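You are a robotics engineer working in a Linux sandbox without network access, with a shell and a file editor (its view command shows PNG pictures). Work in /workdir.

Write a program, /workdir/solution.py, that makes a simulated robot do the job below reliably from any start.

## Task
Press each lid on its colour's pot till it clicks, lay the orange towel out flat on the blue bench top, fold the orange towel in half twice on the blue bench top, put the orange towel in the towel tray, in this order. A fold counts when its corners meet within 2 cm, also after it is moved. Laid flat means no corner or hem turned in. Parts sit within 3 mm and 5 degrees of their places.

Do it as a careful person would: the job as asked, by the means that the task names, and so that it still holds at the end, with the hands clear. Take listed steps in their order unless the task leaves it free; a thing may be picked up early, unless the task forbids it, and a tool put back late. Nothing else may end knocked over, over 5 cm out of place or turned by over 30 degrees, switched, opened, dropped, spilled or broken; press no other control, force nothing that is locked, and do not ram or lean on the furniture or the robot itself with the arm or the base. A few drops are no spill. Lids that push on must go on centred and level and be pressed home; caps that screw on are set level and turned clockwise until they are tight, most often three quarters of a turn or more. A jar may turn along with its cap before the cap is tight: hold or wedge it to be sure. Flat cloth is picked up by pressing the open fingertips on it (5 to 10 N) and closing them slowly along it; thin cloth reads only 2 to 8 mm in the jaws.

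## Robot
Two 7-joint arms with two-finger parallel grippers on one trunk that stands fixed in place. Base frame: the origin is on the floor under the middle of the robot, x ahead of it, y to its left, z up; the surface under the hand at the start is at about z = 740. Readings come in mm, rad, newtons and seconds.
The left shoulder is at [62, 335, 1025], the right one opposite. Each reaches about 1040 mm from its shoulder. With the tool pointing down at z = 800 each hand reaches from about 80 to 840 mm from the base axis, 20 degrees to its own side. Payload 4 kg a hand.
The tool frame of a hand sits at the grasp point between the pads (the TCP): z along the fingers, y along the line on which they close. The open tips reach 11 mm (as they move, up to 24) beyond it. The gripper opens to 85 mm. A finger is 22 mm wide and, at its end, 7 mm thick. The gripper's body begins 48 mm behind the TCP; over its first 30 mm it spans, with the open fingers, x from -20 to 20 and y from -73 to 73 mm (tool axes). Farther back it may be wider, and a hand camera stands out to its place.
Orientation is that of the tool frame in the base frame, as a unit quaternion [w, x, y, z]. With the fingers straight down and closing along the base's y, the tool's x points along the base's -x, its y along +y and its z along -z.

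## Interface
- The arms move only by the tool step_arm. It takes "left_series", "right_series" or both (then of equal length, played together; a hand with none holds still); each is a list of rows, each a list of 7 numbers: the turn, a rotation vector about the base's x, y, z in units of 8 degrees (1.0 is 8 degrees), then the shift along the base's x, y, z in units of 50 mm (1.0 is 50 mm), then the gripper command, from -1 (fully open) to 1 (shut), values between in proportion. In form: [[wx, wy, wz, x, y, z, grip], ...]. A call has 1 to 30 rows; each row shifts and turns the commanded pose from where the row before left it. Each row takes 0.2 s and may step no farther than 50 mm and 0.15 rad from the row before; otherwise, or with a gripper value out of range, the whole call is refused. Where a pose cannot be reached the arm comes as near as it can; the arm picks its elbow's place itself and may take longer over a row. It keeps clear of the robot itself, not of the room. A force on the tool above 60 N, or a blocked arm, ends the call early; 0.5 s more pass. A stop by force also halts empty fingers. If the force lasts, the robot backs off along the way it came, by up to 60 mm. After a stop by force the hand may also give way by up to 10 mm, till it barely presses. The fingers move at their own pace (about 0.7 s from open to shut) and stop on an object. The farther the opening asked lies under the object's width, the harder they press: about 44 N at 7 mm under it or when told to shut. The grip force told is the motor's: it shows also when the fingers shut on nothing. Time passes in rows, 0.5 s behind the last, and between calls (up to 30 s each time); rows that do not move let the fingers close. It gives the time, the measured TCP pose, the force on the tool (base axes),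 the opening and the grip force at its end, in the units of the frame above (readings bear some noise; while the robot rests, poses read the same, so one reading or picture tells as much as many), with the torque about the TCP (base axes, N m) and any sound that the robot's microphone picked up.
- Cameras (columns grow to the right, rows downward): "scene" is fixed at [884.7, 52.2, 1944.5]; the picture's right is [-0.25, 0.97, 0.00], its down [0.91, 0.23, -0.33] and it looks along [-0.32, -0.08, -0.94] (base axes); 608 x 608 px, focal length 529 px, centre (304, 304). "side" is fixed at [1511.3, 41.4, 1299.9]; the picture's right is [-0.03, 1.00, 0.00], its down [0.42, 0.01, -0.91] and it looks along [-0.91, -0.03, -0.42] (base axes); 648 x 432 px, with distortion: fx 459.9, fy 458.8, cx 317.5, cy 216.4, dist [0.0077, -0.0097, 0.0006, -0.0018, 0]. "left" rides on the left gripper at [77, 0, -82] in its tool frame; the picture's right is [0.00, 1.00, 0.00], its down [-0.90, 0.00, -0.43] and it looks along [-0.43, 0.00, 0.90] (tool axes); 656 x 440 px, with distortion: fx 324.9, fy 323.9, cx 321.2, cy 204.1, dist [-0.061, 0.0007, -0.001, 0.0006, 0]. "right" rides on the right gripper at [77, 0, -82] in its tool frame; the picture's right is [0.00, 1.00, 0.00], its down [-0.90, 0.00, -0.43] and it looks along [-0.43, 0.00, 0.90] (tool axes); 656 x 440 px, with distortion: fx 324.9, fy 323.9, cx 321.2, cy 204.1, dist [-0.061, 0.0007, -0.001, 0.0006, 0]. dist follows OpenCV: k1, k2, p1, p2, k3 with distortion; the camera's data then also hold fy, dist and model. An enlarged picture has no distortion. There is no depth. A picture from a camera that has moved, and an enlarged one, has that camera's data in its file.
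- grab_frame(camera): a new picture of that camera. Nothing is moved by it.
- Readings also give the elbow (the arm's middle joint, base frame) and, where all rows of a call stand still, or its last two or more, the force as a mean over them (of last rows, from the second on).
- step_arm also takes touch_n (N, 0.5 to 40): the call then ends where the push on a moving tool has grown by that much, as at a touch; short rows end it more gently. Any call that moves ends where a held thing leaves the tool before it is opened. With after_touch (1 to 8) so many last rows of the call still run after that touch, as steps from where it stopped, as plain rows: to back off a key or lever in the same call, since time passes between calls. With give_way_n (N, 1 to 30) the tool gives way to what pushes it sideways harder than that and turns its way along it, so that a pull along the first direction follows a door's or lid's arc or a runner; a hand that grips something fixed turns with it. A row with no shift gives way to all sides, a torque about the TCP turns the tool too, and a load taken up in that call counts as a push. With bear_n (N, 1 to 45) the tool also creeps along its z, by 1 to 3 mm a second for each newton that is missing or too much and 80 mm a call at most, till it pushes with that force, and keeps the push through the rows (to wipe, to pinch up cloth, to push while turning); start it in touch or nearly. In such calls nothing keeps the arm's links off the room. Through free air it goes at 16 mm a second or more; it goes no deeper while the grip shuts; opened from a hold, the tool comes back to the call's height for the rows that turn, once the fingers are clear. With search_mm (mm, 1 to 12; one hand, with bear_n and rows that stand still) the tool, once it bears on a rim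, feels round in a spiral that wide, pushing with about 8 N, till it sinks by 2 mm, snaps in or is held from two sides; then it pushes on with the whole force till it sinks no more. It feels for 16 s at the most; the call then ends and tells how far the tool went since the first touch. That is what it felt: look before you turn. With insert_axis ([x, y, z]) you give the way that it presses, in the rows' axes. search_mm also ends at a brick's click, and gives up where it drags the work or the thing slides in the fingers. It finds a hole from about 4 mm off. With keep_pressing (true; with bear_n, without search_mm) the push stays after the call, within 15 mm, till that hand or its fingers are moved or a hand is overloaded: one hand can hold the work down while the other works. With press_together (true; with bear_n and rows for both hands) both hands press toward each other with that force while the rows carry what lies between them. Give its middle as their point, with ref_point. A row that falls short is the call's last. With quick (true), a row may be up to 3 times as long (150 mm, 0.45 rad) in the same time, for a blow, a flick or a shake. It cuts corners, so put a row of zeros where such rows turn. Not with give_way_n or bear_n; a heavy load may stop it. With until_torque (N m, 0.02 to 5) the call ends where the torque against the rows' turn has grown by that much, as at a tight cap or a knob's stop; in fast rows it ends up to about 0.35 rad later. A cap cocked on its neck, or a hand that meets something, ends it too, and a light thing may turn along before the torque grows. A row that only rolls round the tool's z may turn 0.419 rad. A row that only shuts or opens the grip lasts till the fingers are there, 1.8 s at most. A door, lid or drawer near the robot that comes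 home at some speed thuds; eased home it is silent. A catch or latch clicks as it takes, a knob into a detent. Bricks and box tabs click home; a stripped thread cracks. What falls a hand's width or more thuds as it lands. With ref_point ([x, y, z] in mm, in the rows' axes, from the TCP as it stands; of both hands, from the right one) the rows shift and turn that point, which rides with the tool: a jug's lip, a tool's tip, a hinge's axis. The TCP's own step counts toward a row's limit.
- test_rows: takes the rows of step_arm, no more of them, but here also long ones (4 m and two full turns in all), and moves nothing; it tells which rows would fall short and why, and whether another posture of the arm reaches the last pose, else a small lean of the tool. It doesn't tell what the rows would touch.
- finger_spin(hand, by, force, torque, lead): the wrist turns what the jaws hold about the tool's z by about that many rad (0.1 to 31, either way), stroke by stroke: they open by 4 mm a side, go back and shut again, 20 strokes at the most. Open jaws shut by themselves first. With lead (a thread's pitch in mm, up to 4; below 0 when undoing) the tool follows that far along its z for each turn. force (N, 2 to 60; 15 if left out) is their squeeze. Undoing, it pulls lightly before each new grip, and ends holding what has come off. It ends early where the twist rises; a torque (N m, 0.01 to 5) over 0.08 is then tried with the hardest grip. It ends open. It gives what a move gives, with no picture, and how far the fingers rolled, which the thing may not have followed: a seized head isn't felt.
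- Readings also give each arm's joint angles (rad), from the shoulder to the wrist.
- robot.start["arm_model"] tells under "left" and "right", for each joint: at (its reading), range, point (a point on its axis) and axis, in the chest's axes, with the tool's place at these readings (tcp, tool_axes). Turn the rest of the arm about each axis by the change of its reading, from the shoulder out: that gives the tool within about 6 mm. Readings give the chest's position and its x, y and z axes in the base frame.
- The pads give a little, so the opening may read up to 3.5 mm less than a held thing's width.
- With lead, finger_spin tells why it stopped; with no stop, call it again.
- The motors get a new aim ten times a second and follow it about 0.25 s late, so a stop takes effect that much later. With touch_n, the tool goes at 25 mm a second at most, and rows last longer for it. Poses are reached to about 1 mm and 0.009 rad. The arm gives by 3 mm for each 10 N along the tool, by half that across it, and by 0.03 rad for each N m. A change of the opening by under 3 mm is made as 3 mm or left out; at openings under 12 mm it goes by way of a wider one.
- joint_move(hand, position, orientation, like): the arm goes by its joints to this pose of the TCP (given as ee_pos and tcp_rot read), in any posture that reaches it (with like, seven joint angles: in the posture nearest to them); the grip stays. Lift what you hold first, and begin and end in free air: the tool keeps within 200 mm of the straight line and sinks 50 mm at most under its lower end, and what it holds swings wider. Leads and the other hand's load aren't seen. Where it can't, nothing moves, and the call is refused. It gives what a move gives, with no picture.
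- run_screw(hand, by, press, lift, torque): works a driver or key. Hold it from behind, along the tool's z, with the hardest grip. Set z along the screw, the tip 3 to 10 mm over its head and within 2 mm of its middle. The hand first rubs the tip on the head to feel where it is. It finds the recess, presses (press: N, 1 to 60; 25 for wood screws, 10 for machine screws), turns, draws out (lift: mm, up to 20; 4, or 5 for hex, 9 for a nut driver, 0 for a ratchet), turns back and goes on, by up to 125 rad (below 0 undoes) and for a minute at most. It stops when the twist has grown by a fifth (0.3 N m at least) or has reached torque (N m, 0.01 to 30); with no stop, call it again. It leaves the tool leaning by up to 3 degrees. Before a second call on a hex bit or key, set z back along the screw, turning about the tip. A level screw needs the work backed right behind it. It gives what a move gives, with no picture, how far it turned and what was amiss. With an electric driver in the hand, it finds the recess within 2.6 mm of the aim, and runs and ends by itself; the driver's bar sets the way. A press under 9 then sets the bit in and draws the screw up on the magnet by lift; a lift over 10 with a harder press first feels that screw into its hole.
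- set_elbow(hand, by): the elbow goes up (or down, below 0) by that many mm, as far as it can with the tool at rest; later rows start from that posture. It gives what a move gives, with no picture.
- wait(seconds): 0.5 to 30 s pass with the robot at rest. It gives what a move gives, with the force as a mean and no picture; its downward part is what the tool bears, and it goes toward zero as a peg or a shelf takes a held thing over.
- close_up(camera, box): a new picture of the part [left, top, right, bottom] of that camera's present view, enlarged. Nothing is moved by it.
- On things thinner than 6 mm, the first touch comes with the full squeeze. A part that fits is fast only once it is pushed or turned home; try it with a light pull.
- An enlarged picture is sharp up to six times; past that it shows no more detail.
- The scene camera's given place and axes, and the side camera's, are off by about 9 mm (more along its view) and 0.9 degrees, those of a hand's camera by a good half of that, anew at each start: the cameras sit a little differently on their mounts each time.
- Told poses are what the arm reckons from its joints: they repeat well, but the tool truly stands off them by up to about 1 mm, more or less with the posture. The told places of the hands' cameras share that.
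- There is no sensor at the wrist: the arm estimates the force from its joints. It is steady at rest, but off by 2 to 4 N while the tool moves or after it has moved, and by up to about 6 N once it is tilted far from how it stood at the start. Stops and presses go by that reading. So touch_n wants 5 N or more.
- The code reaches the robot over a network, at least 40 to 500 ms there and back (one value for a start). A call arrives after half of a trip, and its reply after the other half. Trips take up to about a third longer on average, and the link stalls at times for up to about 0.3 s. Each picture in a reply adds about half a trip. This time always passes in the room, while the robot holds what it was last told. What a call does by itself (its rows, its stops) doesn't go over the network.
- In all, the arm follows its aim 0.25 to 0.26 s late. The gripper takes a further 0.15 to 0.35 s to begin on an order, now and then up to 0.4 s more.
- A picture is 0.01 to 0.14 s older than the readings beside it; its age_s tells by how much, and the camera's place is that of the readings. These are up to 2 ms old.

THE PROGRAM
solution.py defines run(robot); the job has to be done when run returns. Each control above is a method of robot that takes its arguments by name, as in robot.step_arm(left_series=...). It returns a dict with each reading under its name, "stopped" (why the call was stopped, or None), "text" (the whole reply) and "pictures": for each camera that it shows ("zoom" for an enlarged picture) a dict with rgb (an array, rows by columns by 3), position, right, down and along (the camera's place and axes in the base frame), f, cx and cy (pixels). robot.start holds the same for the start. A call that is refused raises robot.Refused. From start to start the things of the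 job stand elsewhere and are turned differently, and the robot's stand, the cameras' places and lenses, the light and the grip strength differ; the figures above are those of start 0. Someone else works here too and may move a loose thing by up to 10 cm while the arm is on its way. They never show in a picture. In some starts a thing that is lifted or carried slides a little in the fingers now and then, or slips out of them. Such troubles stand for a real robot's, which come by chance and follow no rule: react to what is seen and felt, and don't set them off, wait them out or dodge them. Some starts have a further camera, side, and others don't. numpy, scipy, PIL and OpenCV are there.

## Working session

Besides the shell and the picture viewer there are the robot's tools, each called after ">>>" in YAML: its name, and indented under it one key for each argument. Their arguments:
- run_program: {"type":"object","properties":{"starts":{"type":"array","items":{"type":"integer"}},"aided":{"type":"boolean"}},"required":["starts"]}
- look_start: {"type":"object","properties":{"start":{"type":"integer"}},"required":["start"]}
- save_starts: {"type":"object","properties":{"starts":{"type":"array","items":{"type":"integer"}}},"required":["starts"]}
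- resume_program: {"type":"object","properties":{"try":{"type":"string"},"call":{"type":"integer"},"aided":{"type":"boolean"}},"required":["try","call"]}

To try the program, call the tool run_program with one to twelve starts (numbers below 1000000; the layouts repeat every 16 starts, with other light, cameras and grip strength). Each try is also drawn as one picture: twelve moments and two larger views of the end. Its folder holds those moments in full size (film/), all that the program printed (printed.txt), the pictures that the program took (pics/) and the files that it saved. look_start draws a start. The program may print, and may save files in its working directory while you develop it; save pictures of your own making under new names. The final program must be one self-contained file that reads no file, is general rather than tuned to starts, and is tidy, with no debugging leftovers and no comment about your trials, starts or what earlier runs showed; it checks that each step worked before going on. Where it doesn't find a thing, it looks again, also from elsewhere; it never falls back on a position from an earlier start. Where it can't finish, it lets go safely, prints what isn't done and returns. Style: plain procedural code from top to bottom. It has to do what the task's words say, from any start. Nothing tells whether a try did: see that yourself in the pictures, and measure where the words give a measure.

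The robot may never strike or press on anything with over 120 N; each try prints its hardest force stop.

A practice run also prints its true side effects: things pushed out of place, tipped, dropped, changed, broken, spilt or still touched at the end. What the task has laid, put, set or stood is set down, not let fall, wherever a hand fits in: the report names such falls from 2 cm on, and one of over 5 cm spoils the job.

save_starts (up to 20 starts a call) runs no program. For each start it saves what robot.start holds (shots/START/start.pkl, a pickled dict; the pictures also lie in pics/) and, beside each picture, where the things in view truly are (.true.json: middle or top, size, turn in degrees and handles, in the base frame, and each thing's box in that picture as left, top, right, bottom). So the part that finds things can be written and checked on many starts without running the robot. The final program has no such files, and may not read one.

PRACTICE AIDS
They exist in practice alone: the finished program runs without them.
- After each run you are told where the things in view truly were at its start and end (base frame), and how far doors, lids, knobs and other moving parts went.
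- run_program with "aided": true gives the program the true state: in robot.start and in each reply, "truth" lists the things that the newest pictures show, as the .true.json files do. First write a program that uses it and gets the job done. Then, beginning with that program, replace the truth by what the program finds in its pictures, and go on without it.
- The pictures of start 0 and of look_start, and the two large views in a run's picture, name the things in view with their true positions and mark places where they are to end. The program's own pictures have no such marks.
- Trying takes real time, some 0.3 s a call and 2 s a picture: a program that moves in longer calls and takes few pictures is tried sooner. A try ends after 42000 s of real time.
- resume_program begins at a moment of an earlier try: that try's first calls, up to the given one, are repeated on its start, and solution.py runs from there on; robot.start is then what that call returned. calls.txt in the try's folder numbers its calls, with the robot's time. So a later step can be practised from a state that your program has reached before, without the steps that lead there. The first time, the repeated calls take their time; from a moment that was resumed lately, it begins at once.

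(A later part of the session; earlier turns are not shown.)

```bash
cd /workdir && cat dev/exp39.py; cat dev/fold2stat.py dev/transferstat.py dev/fold1stat.py; python3 dev/fold2stat.py 'runs/097*' | cut -c1-250
```

```text
import os
f3=lambda v:'('+' '.join(f'{x:3.0f}' for x in v)+')'
def lg(tag):
    o=own()-[0,0,740]; T,B,t,b=state['ids']; p=fingertips('right')-[0,0,740]
    note('LG',tag,'tip',f3(p),'T',f3(o[T]),'B',f3(o[B]),'b',f3(o[b]),'t',f3(o[t]),'b-t',f3(o[b]-o[t]),'most',round(max(length(p-q) for p in o for q in o)),thickness('right'),thickness('left'))
def report(tag): pass
def name_corners():
    o=own(); R=np.argsort(o[:,1])[:2]; L=np.argsort(o[:,1])[2:]
    T,B=R[np.argsort(o[R,0])]; t=[i for i in L if {i,T} in ({0,1},{2,3})][0]; b=[i for i in L if i!=t][0]
    state['ids']=(T,B,t,b)
def side_holds(holds, corner, angle, way, height, lag, drop):
    places = {hand: corner + turned([0, way], angle) + turned(hold, angle - lag) for hand, hold in holds.items()}
    heights = {"right": height, "left": height - drop}
    return kept_apart(places, lambda hand, lean: holding(hand, places[hand], heights[hand], -SIDE[hand] * heading(angle - lag), lean))
def zm():
    if 'side' in state['cams']: side_zoom((fingertips('left')+fingertips('right'))*[.5,.5,.25]+[0,0,370],40+(fingertips('right')[2]-740)/5)
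BACK=[((94,134,11,29),(92,126,10,29),(56,82,6,20)),((26,42,2,7),(-4,9,0,0))]
OLD=[((-148,264,11,29),(-24,238,11,29),(20,216,11,29),(62,172,11,29))]+BACK
D1=[((-161,264,0,0),(-51,225,0,0),(49,180,0,0),(134,134,0,0))]+BACK
D2=[((-161,264,0,0),(-51,215,0,0),(49,160,0,0),(170,90,0,0)),((134,134,3,10),*BACK[0]),BACK[1]]
V={98:[OLD,D2,D1]}
def lay(holds,corner,path):
    angle=0
    way,h,lag,drop=path[0][0]
    carry(side_holds(holds,corner,0,way,h+18,lag,drop),{'rows':3},step=30); lg('hang')
    for index, stations in enumerate(path):
        if index: corner, angle = free_corner(corner, angle)
        carry(*[side_holds(holds, corner, angle, *station) for station in stations], step=16)
        lg(f'station {index}'); zm()
    return corner,angle
def lay_doubled(holds,start,start_angle):
    corner=np.array([start[0],state['middle']-40]); paths=V[state['run']]
    for k,path in enumerate(paths):
        way=path[0][0][0]; note('PATH',k)
        carry(*[side_holds(holds, start + part * (corner + [0, way] - start), (1 - part) * start_angle, 0, 40 + part * 242, 0,0) for part in np.linspace(0.2, 1, 5)], step=30)
        start,start_angle=lay(holds,corner,path)
    angle=start_angle
    leave_holds({"left": (heading(angle), TIPPING)}); lg('left gone'); zm()
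    leave_holds({"right": (heading(angle - 90), SINKING)}); lg('right gone')
    press_ridge("right", heading(angle - 90)); lg('pressed'); zm()
    return start + turned(FOLDED_TWICE / 2, angle)
def run(robot):
    dev_start(robot,True); state['half width']=240; cams(robot)
    state['run']=int(os.path.basename(os.getcwd()).split('_')[0]); name_corners(); lg('start')
    plan=overview(430,own().mean(0)[:2]+[100,0])
    try:
        plan=fold_again(plan); shape_of(plan); note('STAGE fold2')
    except Lost: note('LOST',__import__('traceback').format_exc().split('File')[-2:])
"""per second fold: where the held pair's corners are (top T, bottom B) from the right fingertips, and the final stack"""
import sys,glob,re,numpy as np
def calls(run):
    out=[]; tw=None; P={}
    for l in open(run+'/trace.txt'):
        if re.match(r'\d+ ',l): out.append(dict(n=int(l.split()[0]),head=l.split()[2],notes=[],tw=tw,P=dict(P)))
        elif l.startswith('     towel'): tw=np.array(eval(l[11:l.index('open')]),float)-[0,0,740]; out[-1]['tw']=tw
        elif l.startswith(('     l ','     r ')):
            P[l[5]]=(np.array(eval(l[7:l.index(']')+1]))-[0,0,740],float(re.search(r'w=([\d.]+)',l)[1])); out[-1]['P']=dict(P)
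        elif l.startswith('## ') and out: out[-1]['notes'].append(l[3:].strip())
    return out
f=lambda v:'('+' '.join(f'{x:3.0f}' for x in v)+')'
if __name__=='__main__':
  for run in sorted(glob.glob('/workdir/runs/'+sys.argv[1])):
    C=calls(run); top=None
    for i,c in enumerate(C):
        if any(n=='STAGE flat' for n in c['notes']): top=set(np.argsort(c['tw'][:,0])[:2])
        if any(n=='STAGE fold1' for n in c['notes']):
            o=c['tw']; R=set(np.argsort(o[:,1])[:2]); T=(R&top).pop(); B=(R-top).pop(); t=(top-R).pop(); b=({0,1,2,3}-R-top).pop()
            line=f"{run[-3:]}@{c['n']} B-T {f(o[B]-o[T])} b-t {f(o[b]-o[t])}"; done=False
            for d in C[i+1:]:
                N=' '.join(d['notes']); o=d['tw']
                if 'LOST' in N: break
                if 'REPORT eased' in N or 'REPORT hanging' in N: p,w=d['P']['r']; line+=f"\n   {d['n']} {'eased' if 'eased' in N else 'hang '} w {w} T {f(o[T]-p)} B {f(o[B]-p)}"+(f" b-t {f(o[b]-o[t])}" if 'hang' in N else '')
                if 'REPORT station' in N: p,w=d['P']['r']; last=f"\n   {d['n']} down  w {w} T {f(o[T]-p)} B {f(o[B]-p)} b {f(o[b]-p)} t {f(o[t]-p)}"
                if 'STAGE fold2' in N: line+=last+f"\n   {d['n']} end         T {f(o[T]-p)} B {f(o[B]-p)} b {f(o[b]-p)} t {f(o[t]-p)} MOST {max(np.linalg.norm(u-v) for u in o for v in o):.0f}"; done=True; break
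            if done: print(line)
import sys,glob,re,numpy as np
sys.path.insert(0,'/workdir/dev')
from fold2stat import calls,f
def most(o): return max(np.linalg.norm(u-v) for u in o for v in o)
for g in sys.argv[1:]:
 for run in sorted(glob.glob('/workdir/runs/'+g)):
    C=calls(run); top=None
    for i,c in enumerate(C):
        N=c['notes']
        if 'STAGE flat' in N: top=set(np.argsort(c['tw'][:,0])[:2])
        if 'STAGE fold1' in N:
            o=c['tw']; R=set(np.argsort(o[:,1])[:2]); T=(R&top).pop(); B=(R-top).pop(); t=(top-R).pop(); b=({0,1,2,3}-R-top).pop()
        if 'STAGE fold2' in N:
            out=[]
            def show(tag,d,ang):
                o=d['tw']; a=np.radians(ang); M=np.array([[np.cos(a),np.sin(a),0],[-np.sin(a),np.cos(a),0],[0,0,1]])
                out.append(f"   {d['n']} {tag:7s} ang {ang:4.0f} T-t {f(M@(o[T]-o[t]))} B-t {f(M@(o[B]-o[t]))} b-t {f(M@(o[b]-o[t]))} zt {o[t][2]:.0f} most {most(o):.0f} w {d['P']['l'][1]}")
            ang=0
            for d in C[i:]:
                S=' '.join(d['notes']); sh=[n for n in d['notes'] if n.startswith('shape')]
                if sh: ang=float(re.findall(r'-?\d+\.?\d*',sh[0])[2]); show('shape',d,ang); out[-1]+=' '+sh[0][6:]
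                elif 'REPORT eased' in S: show('eased',d,ang)
                elif 'REPORT laid' in S: show('laid',d,0)
                if 'LOST' in S or 'STAGE tray' in S: break
            if len(out)>1: print(run[-12:]); print('\n'.join(out))
import sys,glob,re,numpy as np
sys.path.insert(0,'/workdir/dev')
from fold2stat import calls,f
for run in sorted(glob.glob('/workdir/runs/'+sys.argv[1])):
    C=calls(run)
    for i,c in enumerate(C):
        if any(n=='STAGE flat' for n in c['notes']):
            o=c['tw']; near=list(np.argsort(o[:,0])[:2]); far=[3-k for k in near]
            if o[near[0],1]>o[near[1],1]: near=near[::-1]; far=far[::-1]
            along=(o[far].mean(0)-o[near].mean(0))[:2]; L=np.linalg.norm(along); along/=L; ac=np.array([-along[1],along[0]])
            mid={'right':(o[near[0]]+o[far[0]])[:2]/2,'left':(o[near[1]]+o[far[1]])[:2]/2}
            line=f"{run[-12:]}@{c['n']} L {L:.0f} ang {np.degrees(np.arctan2(along[1],along[0])):.0f} x {o[:,0].mean():.0f} z {o[:,2].round().astype(int).tolist()}"
            for d in C[i+1:]:
                for n in d['notes']:
                    m=re.match(r'pinched (\w+) \[(.*?)\] w ([\d.]+) g ([\d.]+) lean (\d+) twist (\S+)',n)
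                    if m:
                        p=np.array(m[2].split(),float)-mid[m[1]]; q=d['tw']; tip=d['P'][m[1][0]][0][:2]; k=0 if m[1]=='right' else 1
                        line+=f"\n     {m[1][0]} aim {p@along:4.0f} {p@ac:4.0f} w {m[3]} lean {m[5]} near moved {(q[near[k]]-o[near[k]])[:2]@along:4.0f} far moved {(q[far[k]]-o[far[k]])[:2]@along:4.0f}"
                N=' '.join(d['notes'])
                if 'STAGE fold1' in N:
                    q=d['tw']; line+=f"\n     => R far-near {f(q[far[0]]-q[near[0]])} L {f(q[far[1]]-q[near[1]])}"; break
                if 'LOST' in N: line+=' LOST'; break
            print(line)
```

```bash
cd /workdir && python3 dev/fold2stat.py '097*' | cut -c1-200; python3 dev/transferstat.py '097*' | cut -c1-220
```

```text
133@244 B-T (  5   1  -2) b-t (  5   1  -1)
   256 eased w 4.6 T (-14   0 -21) B ( -9   1 -25)
   262 hang  w 4.6 T ( -4  -2 -24) B (  4  -3 -26) b-t ( -7 -10   2)
   272 down  w 4.6 T ( -9  -2 -23) B ( -2  -2 -27) b ( -8 -32 -29) t (-11 -22 -34)
   280 end         T (-11 -27 -30) B ( -7 -29 -31) b ( -8 -34 -34) t (-11 -24 -34) MOST 10
134@404 B-T (  4   3  -3) b-t ( -5  14 -10)
   416 eased w 3.2 T (-13   0 -16) B ( -9   1 -26)
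   422 hang  w 3.2 T ( -6  -1 -19) B (  1  -2 -26) b-t (-10 -66 -26)
   432 down  w 3.2 T ( -9  -2 -18) B ( -3  -2 -27) b ( -9 -44 -34) t ( -5  -1 -34)
   440 end         T ( -9 -32 -31) B (  5 -24 -29) b ( -8 -49 -34) t ( -3  -7 -34) MOST 42
135@267 B-T (  4  -2  -5) b-t (  3  -3  -1)
   279 eased w 4.0 T (-13   1 -16) B ( -5   3 -22)
   285 hang  w 4.0 T ( -5  -0 -20) B (  5  -2 -22) b-t ( -1 -18  -3)
   295 down  w 4.0 T (-10  -1 -19) B ( -1  -1 -23) b ( -8 -44 -32) t (-14 -36 -32)
   303 end         T (-12 -35 -27) B ( -5 -34 -30) b ( -2 -52 -31) t ( -8 -43 -32) MOST 20
136@252 B-T (  6  -1  -3) b-t (  4  -2  -2)
   263 eased w 4.9 T (-13   1 -20) B ( -6   1 -26)
   269 hang  w 4.9 T ( -2  -2 -24) B (  6  -4 -26) b-t ( -1  -2   2)
   279 down  w 4.9 T ( -8  -2 -22) B ( -0  -2 -26) b ( -8 -37 -33) t (-12 -32 -34)
   287 end         T (-12 -30 -30) B ( -6 -31 -31) b ( -8 -40 -34) t (-10 -35 -34) MOST 12
136@459 B-T (  9  -3  -1) b-t (  5   0   0)
   470 eased w 3.2 T ( -4  -2   7) B ( -3   1 -23)
   476 hang  w 3.2 T ( -3   0   5) B (  7  -4 -23) b-t ( -3   2  -5)
   486 down  w 3.2 T ( -2   0   6) B (  1  -1 -24) b ( -1 -40 -34) t ( -8 -27 -28)
   494 end         T ( 10 -35  -6) B ( 12 -27 -28) b ( 16 -49 -34) t (  8 -36 -30) MOST 32
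137@249 B-T (  4  -1  -1) b-t (  1   1  -1)
   261 eased w 3.2 T (-10   1 -19) B ( -7   1 -21)
   267 hang  w 3.2 T (  1  -2 -22) B (  4  -2 -22) b-t (  7  -4  -2)
   277 down  w 3.2 T ( -6  -0 -20) B ( -3  -0 -22) b (-11 -30 -27) t (-15 -20 -34)
   285 end         T ( -5 -32 -29) B ( -2 -28 -29) b (-11 -32 -29) t (-15 -20 -34) MOST 16
138@307 B-T (  3  -2  -1) b-t (  1  -2  -1)
   321 eased w 6.0 T ( -9  -0 -20) B ( -6  -0 -25)
   336 eased w 8.3 T (-10  -1 -21) B (-10  -0 -23)
   342 hang  w 8.8 T ( -4  -4 -23) B (192 -121 -240) b-t (100   2 -31)
   352 down  w 8.8 T ( -6  -5 -22) B (242 -52 -15) b (115 -44 -34) t (-12 -39 -32)
   363 end         T ( 18 -31 -32) B (262 -52 -16) b (123 -46 -34) t ( -4 -41 -32) MOST 267
139@405 B-T ( -3 -12 -18) b-t (  4  -3  -1)
   417 eased w 3.2 T ( -6  -0   5) B ( -4   1 -15)
   423 hang  w 3.2 T ( -3   1   3) B (  3  -1 -15) b-t (  4 -46   2)
   433 down  w 3.2 T ( -4   1   5) B ( -1  -1 -15) b ( -4 -35 -30) t ( -9 -24 -33)
   441 end         T ( -4 -28  -9) B (  0 -17 -26) b ( -3 -39 -32) t ( -8 -28 -33) MOST 26
140@238 B-T (  5  -2  -1) b-t (  0  -2  -1)
   249 eased w 8.4 T ( -9  -3 -13) B ( -4   0 -27)
   264 eased w 3.5 T (-11   1 -14) B ( -8   2 -23)
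   270 hang  w 3.5 T ( -2  -1 -16) B (  4  -3 -24) b-t ( -3  -4  -7)
   280 down  w 3.5 T ( -6  -1 -14) B ( -3  -2 -25) b ( -5 -35 -33) t (-14 -17 -34)
   288 end         T ( -9 -34 -29) B (  4 -36 -32) b ( 18 -54 -33) t (  4 -36 -34) MOST 34
140@390 B-T (  3  -1  -1) b-t (  2  -2  -2)
   401 eased w 4.9 T (-12   1 -18) B ( -4   2 -23)
   407 hang  w 4.3 T ( -2  -2 -21) B (  6  -2 -21) b-t (  3 -24 -10)
   417 down  w 4.3 T ( -9  -1 -20) B ( -1   0 -22) b ( -9 -37 -34) t (-20  -5 -34)
   425 end         T ( -3 -41 -26) B (  3 -36 -32) b ( -7 -45 -34) t (-19 -12 -34) MOST 35
141@251 B-T (  5  19   0) b-t ( 18  19   0)
   402 eased w 3.7 T (-11   1 -16) B (-10   2 -24)
   408 hang  w 3.7 T ( -2  -2 -19) B (  2  -4 -26) b-t ( -5 -12 -20)
   418 down  w 3.7 T ( -3  -2 -19) B ( -0  -2 -26) b (  1 -44 -20) t (-18  -6 -30)
   426 end         T ( -0 -36 -29) B (  4 -26 -31) b ( -3 -48 -29) t (-19  -4 -28) MOST 47
141@391 B-T (  0   8   0) b-t ( 18  12   1)
   402 eased w 3.7 T (-11   1 -16) B (-10   2 -24)
   408 hang  w 3.7 T ( -2  -2 -19) B (  2  -4 -26) b-t ( -5 -12 -20)
   418 down  w 3.7 T ( -3  -2 -19) B ( -0  -2 -26) b (  1 -44 -20) t (-18  -6 -30)
   426 end         T ( -0 -36 -29) B (  4 -26 -31) b ( -3 -48 -29) t (-19  -4 -28) MOST 47
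142@246 B-T ( 34 -20   4) b-t (  7 -21  -4)
   373 eased w 4.9 T ( -8 253 -54) B (-12 254 -50)
   379 hang  w 4.5 T (-14 -21 -275) B (-23 -15 -272) b-t ( -7   1   3)
   389 down  w 4.5 T (  2 -44 -31) B (-12 -27 -34) b ( -7  -1 -20) t ( -1  -1 -26)
   397 end         T ( 27 -58 -32) B (  6 -41 -34) b ( -2 -30 -28) t (  8 -25 -32) MOST 41
142@361 B-T (  6   0  -2) b-t (  4   0  -4)
   373 eased w 4.9 T (-12   1 -19) B ( -7   3 -25)
   379 hang  w 4.5 T ( -2  -2 -22) B (  5  -3 -25) b-t (  9  -6  -3)
   389 down  w 4.5 T ( -7  -1 -20) B ( -1  -1 -26) b (  2 -44 -31) t (-12 -27 -34)
   397 end         T ( -2 -30 -28) B (  8 -25 -32) b ( 27 -58 -32) t (  6 -41 -34) MOST 41
143@292 B-T (  5  -4  -3) b-t (  1  -5  -1)
   303 eased w 11.5 T ( -7  -4  -6) B (-11 -27 -55)
   318 eased w 3.6 T (-15   1 -11) B (-10   2 -22)
   324 hang  w 3.6 T ( -7   0 -16) B (  1  -2 -24) b-t (  9 -21  -9)
   334 down  w 3.6 T (-10  -1 -14) B ( -4  -1 -24) b ( -5 -44 -34) t (-27  -9 -35)
   342 end         T ( -0 -34 -29) B (  3 -32 -33) b (  4 -46 -35) t (-19 -12 -35) MOST 41
097_start133
   283 shape   ang   -3 T-t (  0  -3   4) B-t (  4  -5   3) b-t (  4 -10   0) zt 1 most 10 w 84.7 [485. -50.] -3 [210.  146.5] [11.6  6.1] [2.4 1.9 4.7 8.3] 3.4
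   291 eased   ang   -3 T-t (  0  -3   3) B-t (  4  -4   2) b-t (  4 -10   0) zt 1 most 10 w 4.9
   296 laid    ang    0 T-t (  6 119  10) B-t (  4   1   3) b-t (  8  -3   1) zt 5 most 122 w 4.9
   300 shape   ang   35 T-t ( 73  93  10) B-t (  3  -1   3) b-t (  4  -6   1) zt 5 most 121 w 85.1 [548. 352.] 35 [208.8 145.3] [ 3.4 14.9] [ 0.7  2.5  6.2 11.8] 1.8
097_start134
   443 shape   ang    3 T-t ( -7 -25   3) B-t (  7 -17   5) b-t ( -7 -42   0) zt 1 most 42 w 84.8 [455. -15.] 3 [208.  147.5] [3.7 9.8] [0.6 0.8 7.8 2.9] 1.2
   451 eased   ang    3 T-t ( -6 -25   3) B-t (  8 -16   4) b-t ( -5 -42   0) zt 1 most 42 w 4.8
   456 laid    ang    0 T-t ( 10   3  13) B-t ( 14  13   8) b-t ( 24  -1  26) zt 5 most 35 w 4.5
   460 shape   ang   35 T-t ( 10  -2  12) B-t ( 19   1   8) b-t ( 18 -18  24) zt 5 most 35 w 85.1 [587. 344.] 35 [212.1 150.1] [13.7 20.8] [ 0.4  0.5 15.1  0.7] 1.6
097_start136
   497 shape   ang    6 T-t (  2   1  24) B-t (  5   9   2) b-t (  7 -14  -4) zt 5 most 32 w 84.8 [ 477. -118.] 6 [215.2 143.6] [5.5 4.9] [2.1 1.  6.8 5.5] 1.4
   505 eased   ang    6 T-t (  1   1  23) B-t (  4   9   1) b-t (  8 -14  -4) zt 5 most 31 w 2.4
   519 eased   ang    6 T-t (  1  -0  22) B-t (  4   8   1) b-t (  8 -14  -4) zt 5 most 30 w 4.1
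   524 laid    ang    0 T-t ( -4   2   6) B-t (  0   5   2) b-t ( 17  -4   0) zt 7 most 23 w 4.1
   528 shape   ang   41 T-t ( -2   3   6) B-t (  3   4   2) b-t (  9 -14   0) zt 7 most 21 w 85.3 [539. 268.] 41 [211.5 145.5] [ 6.5 25.4] [ 2.4  2.2 14.4  0.4] 2.4
097_start137
   288 shape   ang   -1 T-t ( 10 -11   5) B-t ( 13  -7   5) b-t (  4 -11   5) zt 1 most 16 w 84.8 [465. -84.] -1 [211.4 143.7] [0.1 1.9] [0.8 1.3 3.1 1.7] 1.2
   296 eased   ang   -1 T-t ( 10 -11   6) B-t ( 13  -7   5) b-t (  4 -11   5) zt 1 most 16 w 4.4
   301 laid    ang    0 T-t (  8  -1   8) B-t ( 13  -4   6) b-t (  5  -8   7) zt 5 most 15 w 4.0
   305 shape   ang   -4 T-t (  7   0   8) B-t ( 11  -3   6) b-t (  4  -7   7) zt 5 most 13 w 85.2 [606. 355.] -4 [211.2 148.9] [12.5  5.6] [8.1 0.5 6.1 4.4] 1.3
097_start139
   444 shape   ang   -1 T-t (  4   0  24) B-t (  8  11   7) b-t (  5 -11   1) zt 1 most 26 w 85.2 [470. -37.] -1 [206.9 146.1] [9.1 8.9] [1.3 2.5 5.1 1.4] 2.3
   455 eased   ang   -1 T-t (  4   0  23) B-t (  9  10   7) b-t (  4 -12   1) zt 1 most 25 w 8.0
   460 laid    ang    0 T-t (  3  14  25) B-t (  8  -1  13) b-t (  8  -7   2) zt 5 most 32 w 8.0
   464 shape   ang    9 T-t (  5  13  25) B-t (  8  -2  13) b-t (  7  -8   2) zt 5 most 32 w 84.8 [463. 371.] 9 [205.8 148.2] [ 0.7 12.2] [ 3.7  0.8 10.   2.2] 1.5
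097_start143
   345 shape   ang    3 T-t ( 18 -23   6) B-t ( 21 -21   2) b-t ( 21 -35   0) zt 1 most 41 w 85.1 [480. -42.] 3 [208.  148.1] [ 0.6 13.6] [ 2.5  1.8 12.7  1.6] 2.7
   354 eased   ang    3 T-t ( 22 -20   6) B-t ( 25 -18   2) b-t ( 26 -32   0) zt 1 most 42 w 4.0
   359 laid    ang    0 T-t ( 26  -5   6) B-t ( 30   0   2) b-t ( 35  -8   0) zt 5 most 36 w 4.0
   363 shape   ang   32 T-t ( 19 -19   6) B-t ( 25 -16   2) b-t ( 25 -25   0) zt 5 most 36 w 85.1 [601. 382.] 32 [216.5 146.2] [32.1 16.4] [ 6.3  0.3 23.9  7.5] 2.1
```

```bash
cd /workdir && python3 dev/transferstat.py '07[4-9]*' '08*' '09[0-6]*' 2>&1 | grep -v eased | cut -c1-170 | tail -70; ls runs | tail -50 | tr '\n' ' '
```

```text
080_start122
   339 shape   ang   25 T-t (  7   9   7) B-t ( 12  28   3) b-t ( 12 -22  14) zt 1 most 51 w 85.1 [464. -94.] 25 [212.9 152.7] [11.5 16.7] [0.2 1.4 5.4 0.4] 2.0
   350 laid    ang    0 T-t (  4  20   9) B-t (  5  32   1) b-t ( 19 -13  14) zt 7 most 49 w 7.9
   354 shape   ang   11 T-t (  8  19   9) B-t ( 11  30   1) b-t ( 16 -17  14) zt 7 most 50 w 84.8 [683. 259.] 11 [212.7 156.2] [ 3.2 17.6] [ 1.1  0.3 13.5  1.6] 2.2
080_start124
   277 shape   ang    7 T-t (  6  -4   4) B-t (  5  -4   2) b-t (  2  -7   0) zt 1 most 8 w 85.1 [510. -74.] 7 [207.9 141.8] [2.2 7.1] [0.7 1.3 3.7 1.6] 4.0
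   290 laid    ang    0 T-t ( -6   5   9) B-t ( -6   5   6) b-t (  3  -6   3) zt 5 most 15 w 5.2
   294 shape   ang    8 T-t ( -5   6   9) B-t ( -4   6   6) b-t (  3  -6   3) zt 5 most 16 w 85.1 [696. 267.] 8 [211.3 147. ] [4.5 8.3] [ 1.5  1.4 10.7  0.7] 1.6
080_start125
   324 shape   ang   17 T-t ( 11   6   9) B-t (  5   5   3) b-t ( 13 -15   3) zt 1 most 22 w 84.8 [ 499. -182.] 17 [213.  152.9] [13.7  9.7] [ 0.8  0.7 12.   3.6] 2.1
   335 laid    ang    0 T-t (  6  18  11) B-t ( -3  16   7) b-t ( 16  -9   3) zt 5 most 32 w 5.6
   339 shape   ang   12 T-t ( 11  16  11) B-t (  1  16   7) b-t ( 14 -12   4) zt 5 most 31 w 84.8 [589. 160.] 12 [208.  154.6] [10.  19.7] [ 2.5  0.8 16.   2.4] 2.4
077_start105 078_start105 079_start105 080_start112 080_start113 080_start114 080_start115 080_start116 080_start117 080_start120 080_start122 080_start124 080_start125 080_start126 080_start127 081_start113 082_start113 083_start113 084_start113 085_start113 086_start113 087_start113 088_start113 089_start113 090_start113 091_start113 092_start113 093_start113 094_start113 095_start113 097_start131 097_start133 097_start134 097_start135 097_start136 097_start137 097_start138 097_start139 097_start140 097_start141 097_start142 097_start143 098_start140 099_start140 100_start140 101_start140 102_start140 103_start140 104_start140 105_start140 
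```

```bash
cd /workdir && grep -l -i "tray" dev/exp*.py | xargs ls -lt --time-style=+%H:%M | awk '{print $6,$7,$5}'; cat dev/exp33.py | head -60; grep -n "def put_in_tray" -A28 src_064/70_fold.py | head -80
```

```text
00:43 dev/exp37.py 1444
22:51 dev/exp35.py 2047
22:39 dev/exp34.py 2952
22:27 dev/exp33.py 2055
22:12 dev/exp32.py 1240
21:45 dev/exp31.py 329
21:33 dev/exp30.py 1148
21:13 dev/exp29.py 1152
20:59 dev/exp28.py 1119
20:40 dev/exp27.py 3055
16:16 dev/exp21.py 444
11:12 dev/exp18.py 1004
03:55 dev/exp14.py 2293
03:18 dev/exp11.py 975
19:16 dev/exp9.py 1554
01:40 dev/exp1.py 1060
import os
def lz(half=75):
    h='left'
    c=(321,204+324*np.tan(np.arctan2(77,82+tip_reach(aim[h][6])-6)-np.radians(25.5)))
    state['robot'].close_up(camera=h,box=[int(c[0]-half*1.5),int(c[1]-half),int(c[0]+half*1.5),int(c[1]+half)])
def grip(edge,inward,depth,yaw,pile=4,most=6):
    track=sweep_poses('left',edge,inward,depth,yaw,pile,most,np.zeros(2))
    touch_down({'left':track[0]},20); lg('down'); lz()
    dz=aim['left'][2]-track[0][2]; n=len(track)
    for part in (track[1:n//2],track[n//2:n-2],track[n-2:]):
        move({'rows':2},*[{'left':shifted(p,[0,0,dz])} for p in part],bear_n=8); lg('closing'); lz()
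    ease_up({'left':(edge,None,inward)}); lg('eased'); lz()
def lay(lying,end,way,hang):
    start=fingertips('left')[:2]
    carry({"left": leant_out("left", shifted(aim["left"], [0, 0, 20]))}, step=10)
    k=hang/180
    carry(*[{"left": holding("left", start - w*k * lying, h, -lying)} for w, h in ((35, 115*k), (85, 195*k), (110, hang+70))], step=24)
    report('hanging')
    carry({"left": holding("left", end - (hang+97) * way, hang+70, -way)}, step=30)
    for w,h in ((hang+97,hang+18),(hang+22,hang+10),(hang-48,hang-30),(62,85),(0,13)):
        carry({"left": holding("left", end - w * way, h, -way)}, step=16); report('station')
    leave_holds({"left": (way, SINKING)}); press_ridge("left", way)
    shape_of(overview(400,state['tray'][0]))
def run(robot):
    n=int(os.path.basename(os.getcwd()).split('_')[0])
    dev_start(robot,True); state['near']=321.; state['middle']=-86.5; cams(robot); state['tr']=0
    plan=overview(400,np.array([461.,-61])); shape=shape_of(plan); along=shape['along']; across=left_of(along)
    D=nearest(shape['corners'],shape['centre']+100*along+70*across,200)
    centre,ta,_=state['tray']; state['tr']=1
    if n==74:
        grip(D-26*across,-along,31,angle_of(along)+270)
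        lay(along,centre+72*ta+47*left_of(ta),ta,180)
    else:
        d=heading(angle_of(along)+35)
        grip(D-5*d,-d,36,angle_of(d)+90)
        w=heading(angle_of(ta)+35)
        lay(d,centre+88*w,w,220)
151:def put_in_tray(plan):
152-    """Takes the folded towel by its last crease into the tray, and checks that it lies there as neatly."""
153-    find_tray([state["tray"][0]] + tray_spots())
154-    centre, along, _ = state["tray"]
155-    for count in range(4):
156-        shape = shape_of(plan)
157-        if not neatly_folded(shape, FOLDED_TWICE, 8 if count else 0):
158-            break
159-        line = shape["along"]
160-        if grip_crease(plan, shape["centre"] - shape["sizes"] / 2 @ [line, left_of(line)], line):
161-            lay_folded(short_path(centre - 68 * left_of(along), -left_of(along), 0, 4), angle_of(along), 35, 50)
162-            leave_crease(-left_of(along), SINKING)
163-            move({hand: leant_out(hand, shifted(aim[hand], -110 * tool_axes(aim[hand])[:, 2])) for hand in HANDS})
164-            shape = shape_of(overview(400, centre))
165-            if neatly_folded(shape, FOLDED_TWICE, 2) and max(outside("tray", corner) for corner in shape["corners"]) < 0:
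166-                return
167-            break
168-        plan = overview(400, shape["centre"])
169-    raise Lost
170-
171-
172-def see_to_towel():
173-    """Spreads, folds and puts away the towel, beginning again wherever a step has gone wrong."""
174-    find_free_strip()
175-    state["deadline"] = state["reply"]["time"] + TOWEL_TIME
176-    for attempt in range(5):
177-        plan = spread_towel(stacked=attempt > 0)
178-        note('STAGE flat')  #dev
179-        try:
```

```bash
cd /workdir && python3 - <<'E'
import re,glob
for d in sorted(glob.glob('runs/097_*')):
    t=0; out=[]
    for l in open(d+'/trace.txt'):
        m=re.search(r' t=([\d.]+) real=(\d+)',l)
        if m: t=float(m[1]); real=m[2]
        if l.startswith('## strip'): out.append(f'strip {t:.0f}/{real} near {l.split()[2]} {" ".join(l.split()[3:])}')
        if l.startswith('## tray') and len(out)<1: tray=l[3:].strip()
        if l.startswith('## STAGE'): out.append(f'{l.split()[2]} {t:.0f}')
    print(d[-3:],tray,out[:5])
E
sed -n 1,274p src/30_lids.py | grep -n "^def " ; cat dev/expA.py
```

```text
131 tray [442. 374.] 11 [301. 231.] ['strip 226/179 near 223.0 [-218. 228.]', 'flat 479', 'fold1 521', 'flat 734', 'flat 888']
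133 tray [522. 335.] 21 [300. 240.] ['strip 202/158 near 272.0 [-320. 170.]', 'flat 359', 'fold1 405', 'fold2 457', 'tray 492']
134 tray [557. 347.] 11 [299. 230.] ['strip 262/201 near 272.0 [-268. 201.]', 'flat 797', 'fold1 851', 'fold2 907']
135 tray [629. 356.] -12 [302. 241.] ['strip 275/211 near 324.0 [-270. 208.]', 'flat 459', 'fold1 509', 'fold2 566']
136 tray [528. 253.] 24 [301. 241.] ['strip 299/237 near 220.0 [-372. 82.]', 'flat 502', 'fold1 553', 'fold2 619', 'flat 1032']
137 tray [593. 327.] -5 [300. 238.] ['strip 257/195 near 322.0 [-371. 195.]', 'flat 442', 'fold1 494', 'fold2 552', 'tray 596']
138 tray [672. 251.] 0 [300. 236.] ['strip 249/191 near 371.0 [-319. 130.]', 'flat 524', 'fold1 569', 'fold2 653', 'flat 906']
139 tray [453. 344.] 6 [301. 228.] ['strip 206/162 near 270.0 [-321. 210.]', 'flat 753', 'fold1 796', 'fold2 847', 'tray 891']
140 tray [667. 258.] -6 [301. 240.] ['strip 264/196 near 370.0 [-322. 124.]', 'flat 445', 'fold1 497', 'fold2 583', 'flat 809']
141 tray [573. 151.] 4 [300. 240.] ['strip 232/180 near 372.0 [-420. 21.]', 'flat 446', 'fold1 492', 'flat 785', 'fold1 836']
142 tray [575. 269.] -13 [301. 226.] ['strip 240/186 near 272.0 [-370. 118.]', 'flat 426', 'fold1 471', 'flat 693', 'fold1 741']
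143 tray [595. 359.] 27 [300. 240.] ['strip 225/172 near 318.0 [-320. 185.]', 'flat 399', 'flat 550', 'fold1 599', 'fold2 674']
12:def discs(view, colour, z, radius, tolerance):
23:def ring(place, radius, z):
27:def open_pots(view, colour):
36:def lid_at(view, colour, place):
41:def nearest(places, to, within):
46:def note_lids(view):
57:def find_pots():
70:def calibrate(hand, viewpoints):
104:def survey():
118:def find_lid(colour):
128:def lid_grip(colour):
156:def holds_lid():
160:def pick_lid(colour):
189:def heard_click():
193:def bring_lid(colour, grip):
212:def seat_lid(seat):
223:def put_lid_back(grip):
229:def press_lid_home(colour):
248:def cap_pot(colour):
267:def cap_pots():
272:def inject(colour):  #dev
TOWEL_TIME = 170
def run(robot):
    robot = Trace(robot); globals()['note'] = robot.note
    take_over(robot); raise_elbow('right'); note('elbow',reading('right','elbow')); state['inject'] = 1.8
    for step in (cap_pots, see_to_towel):
        try: step(); print('done', step.__name__)
        except Trouble as t: print('TROUBLE', t); park('right')
    for hand in HANDS: park(hand)
```

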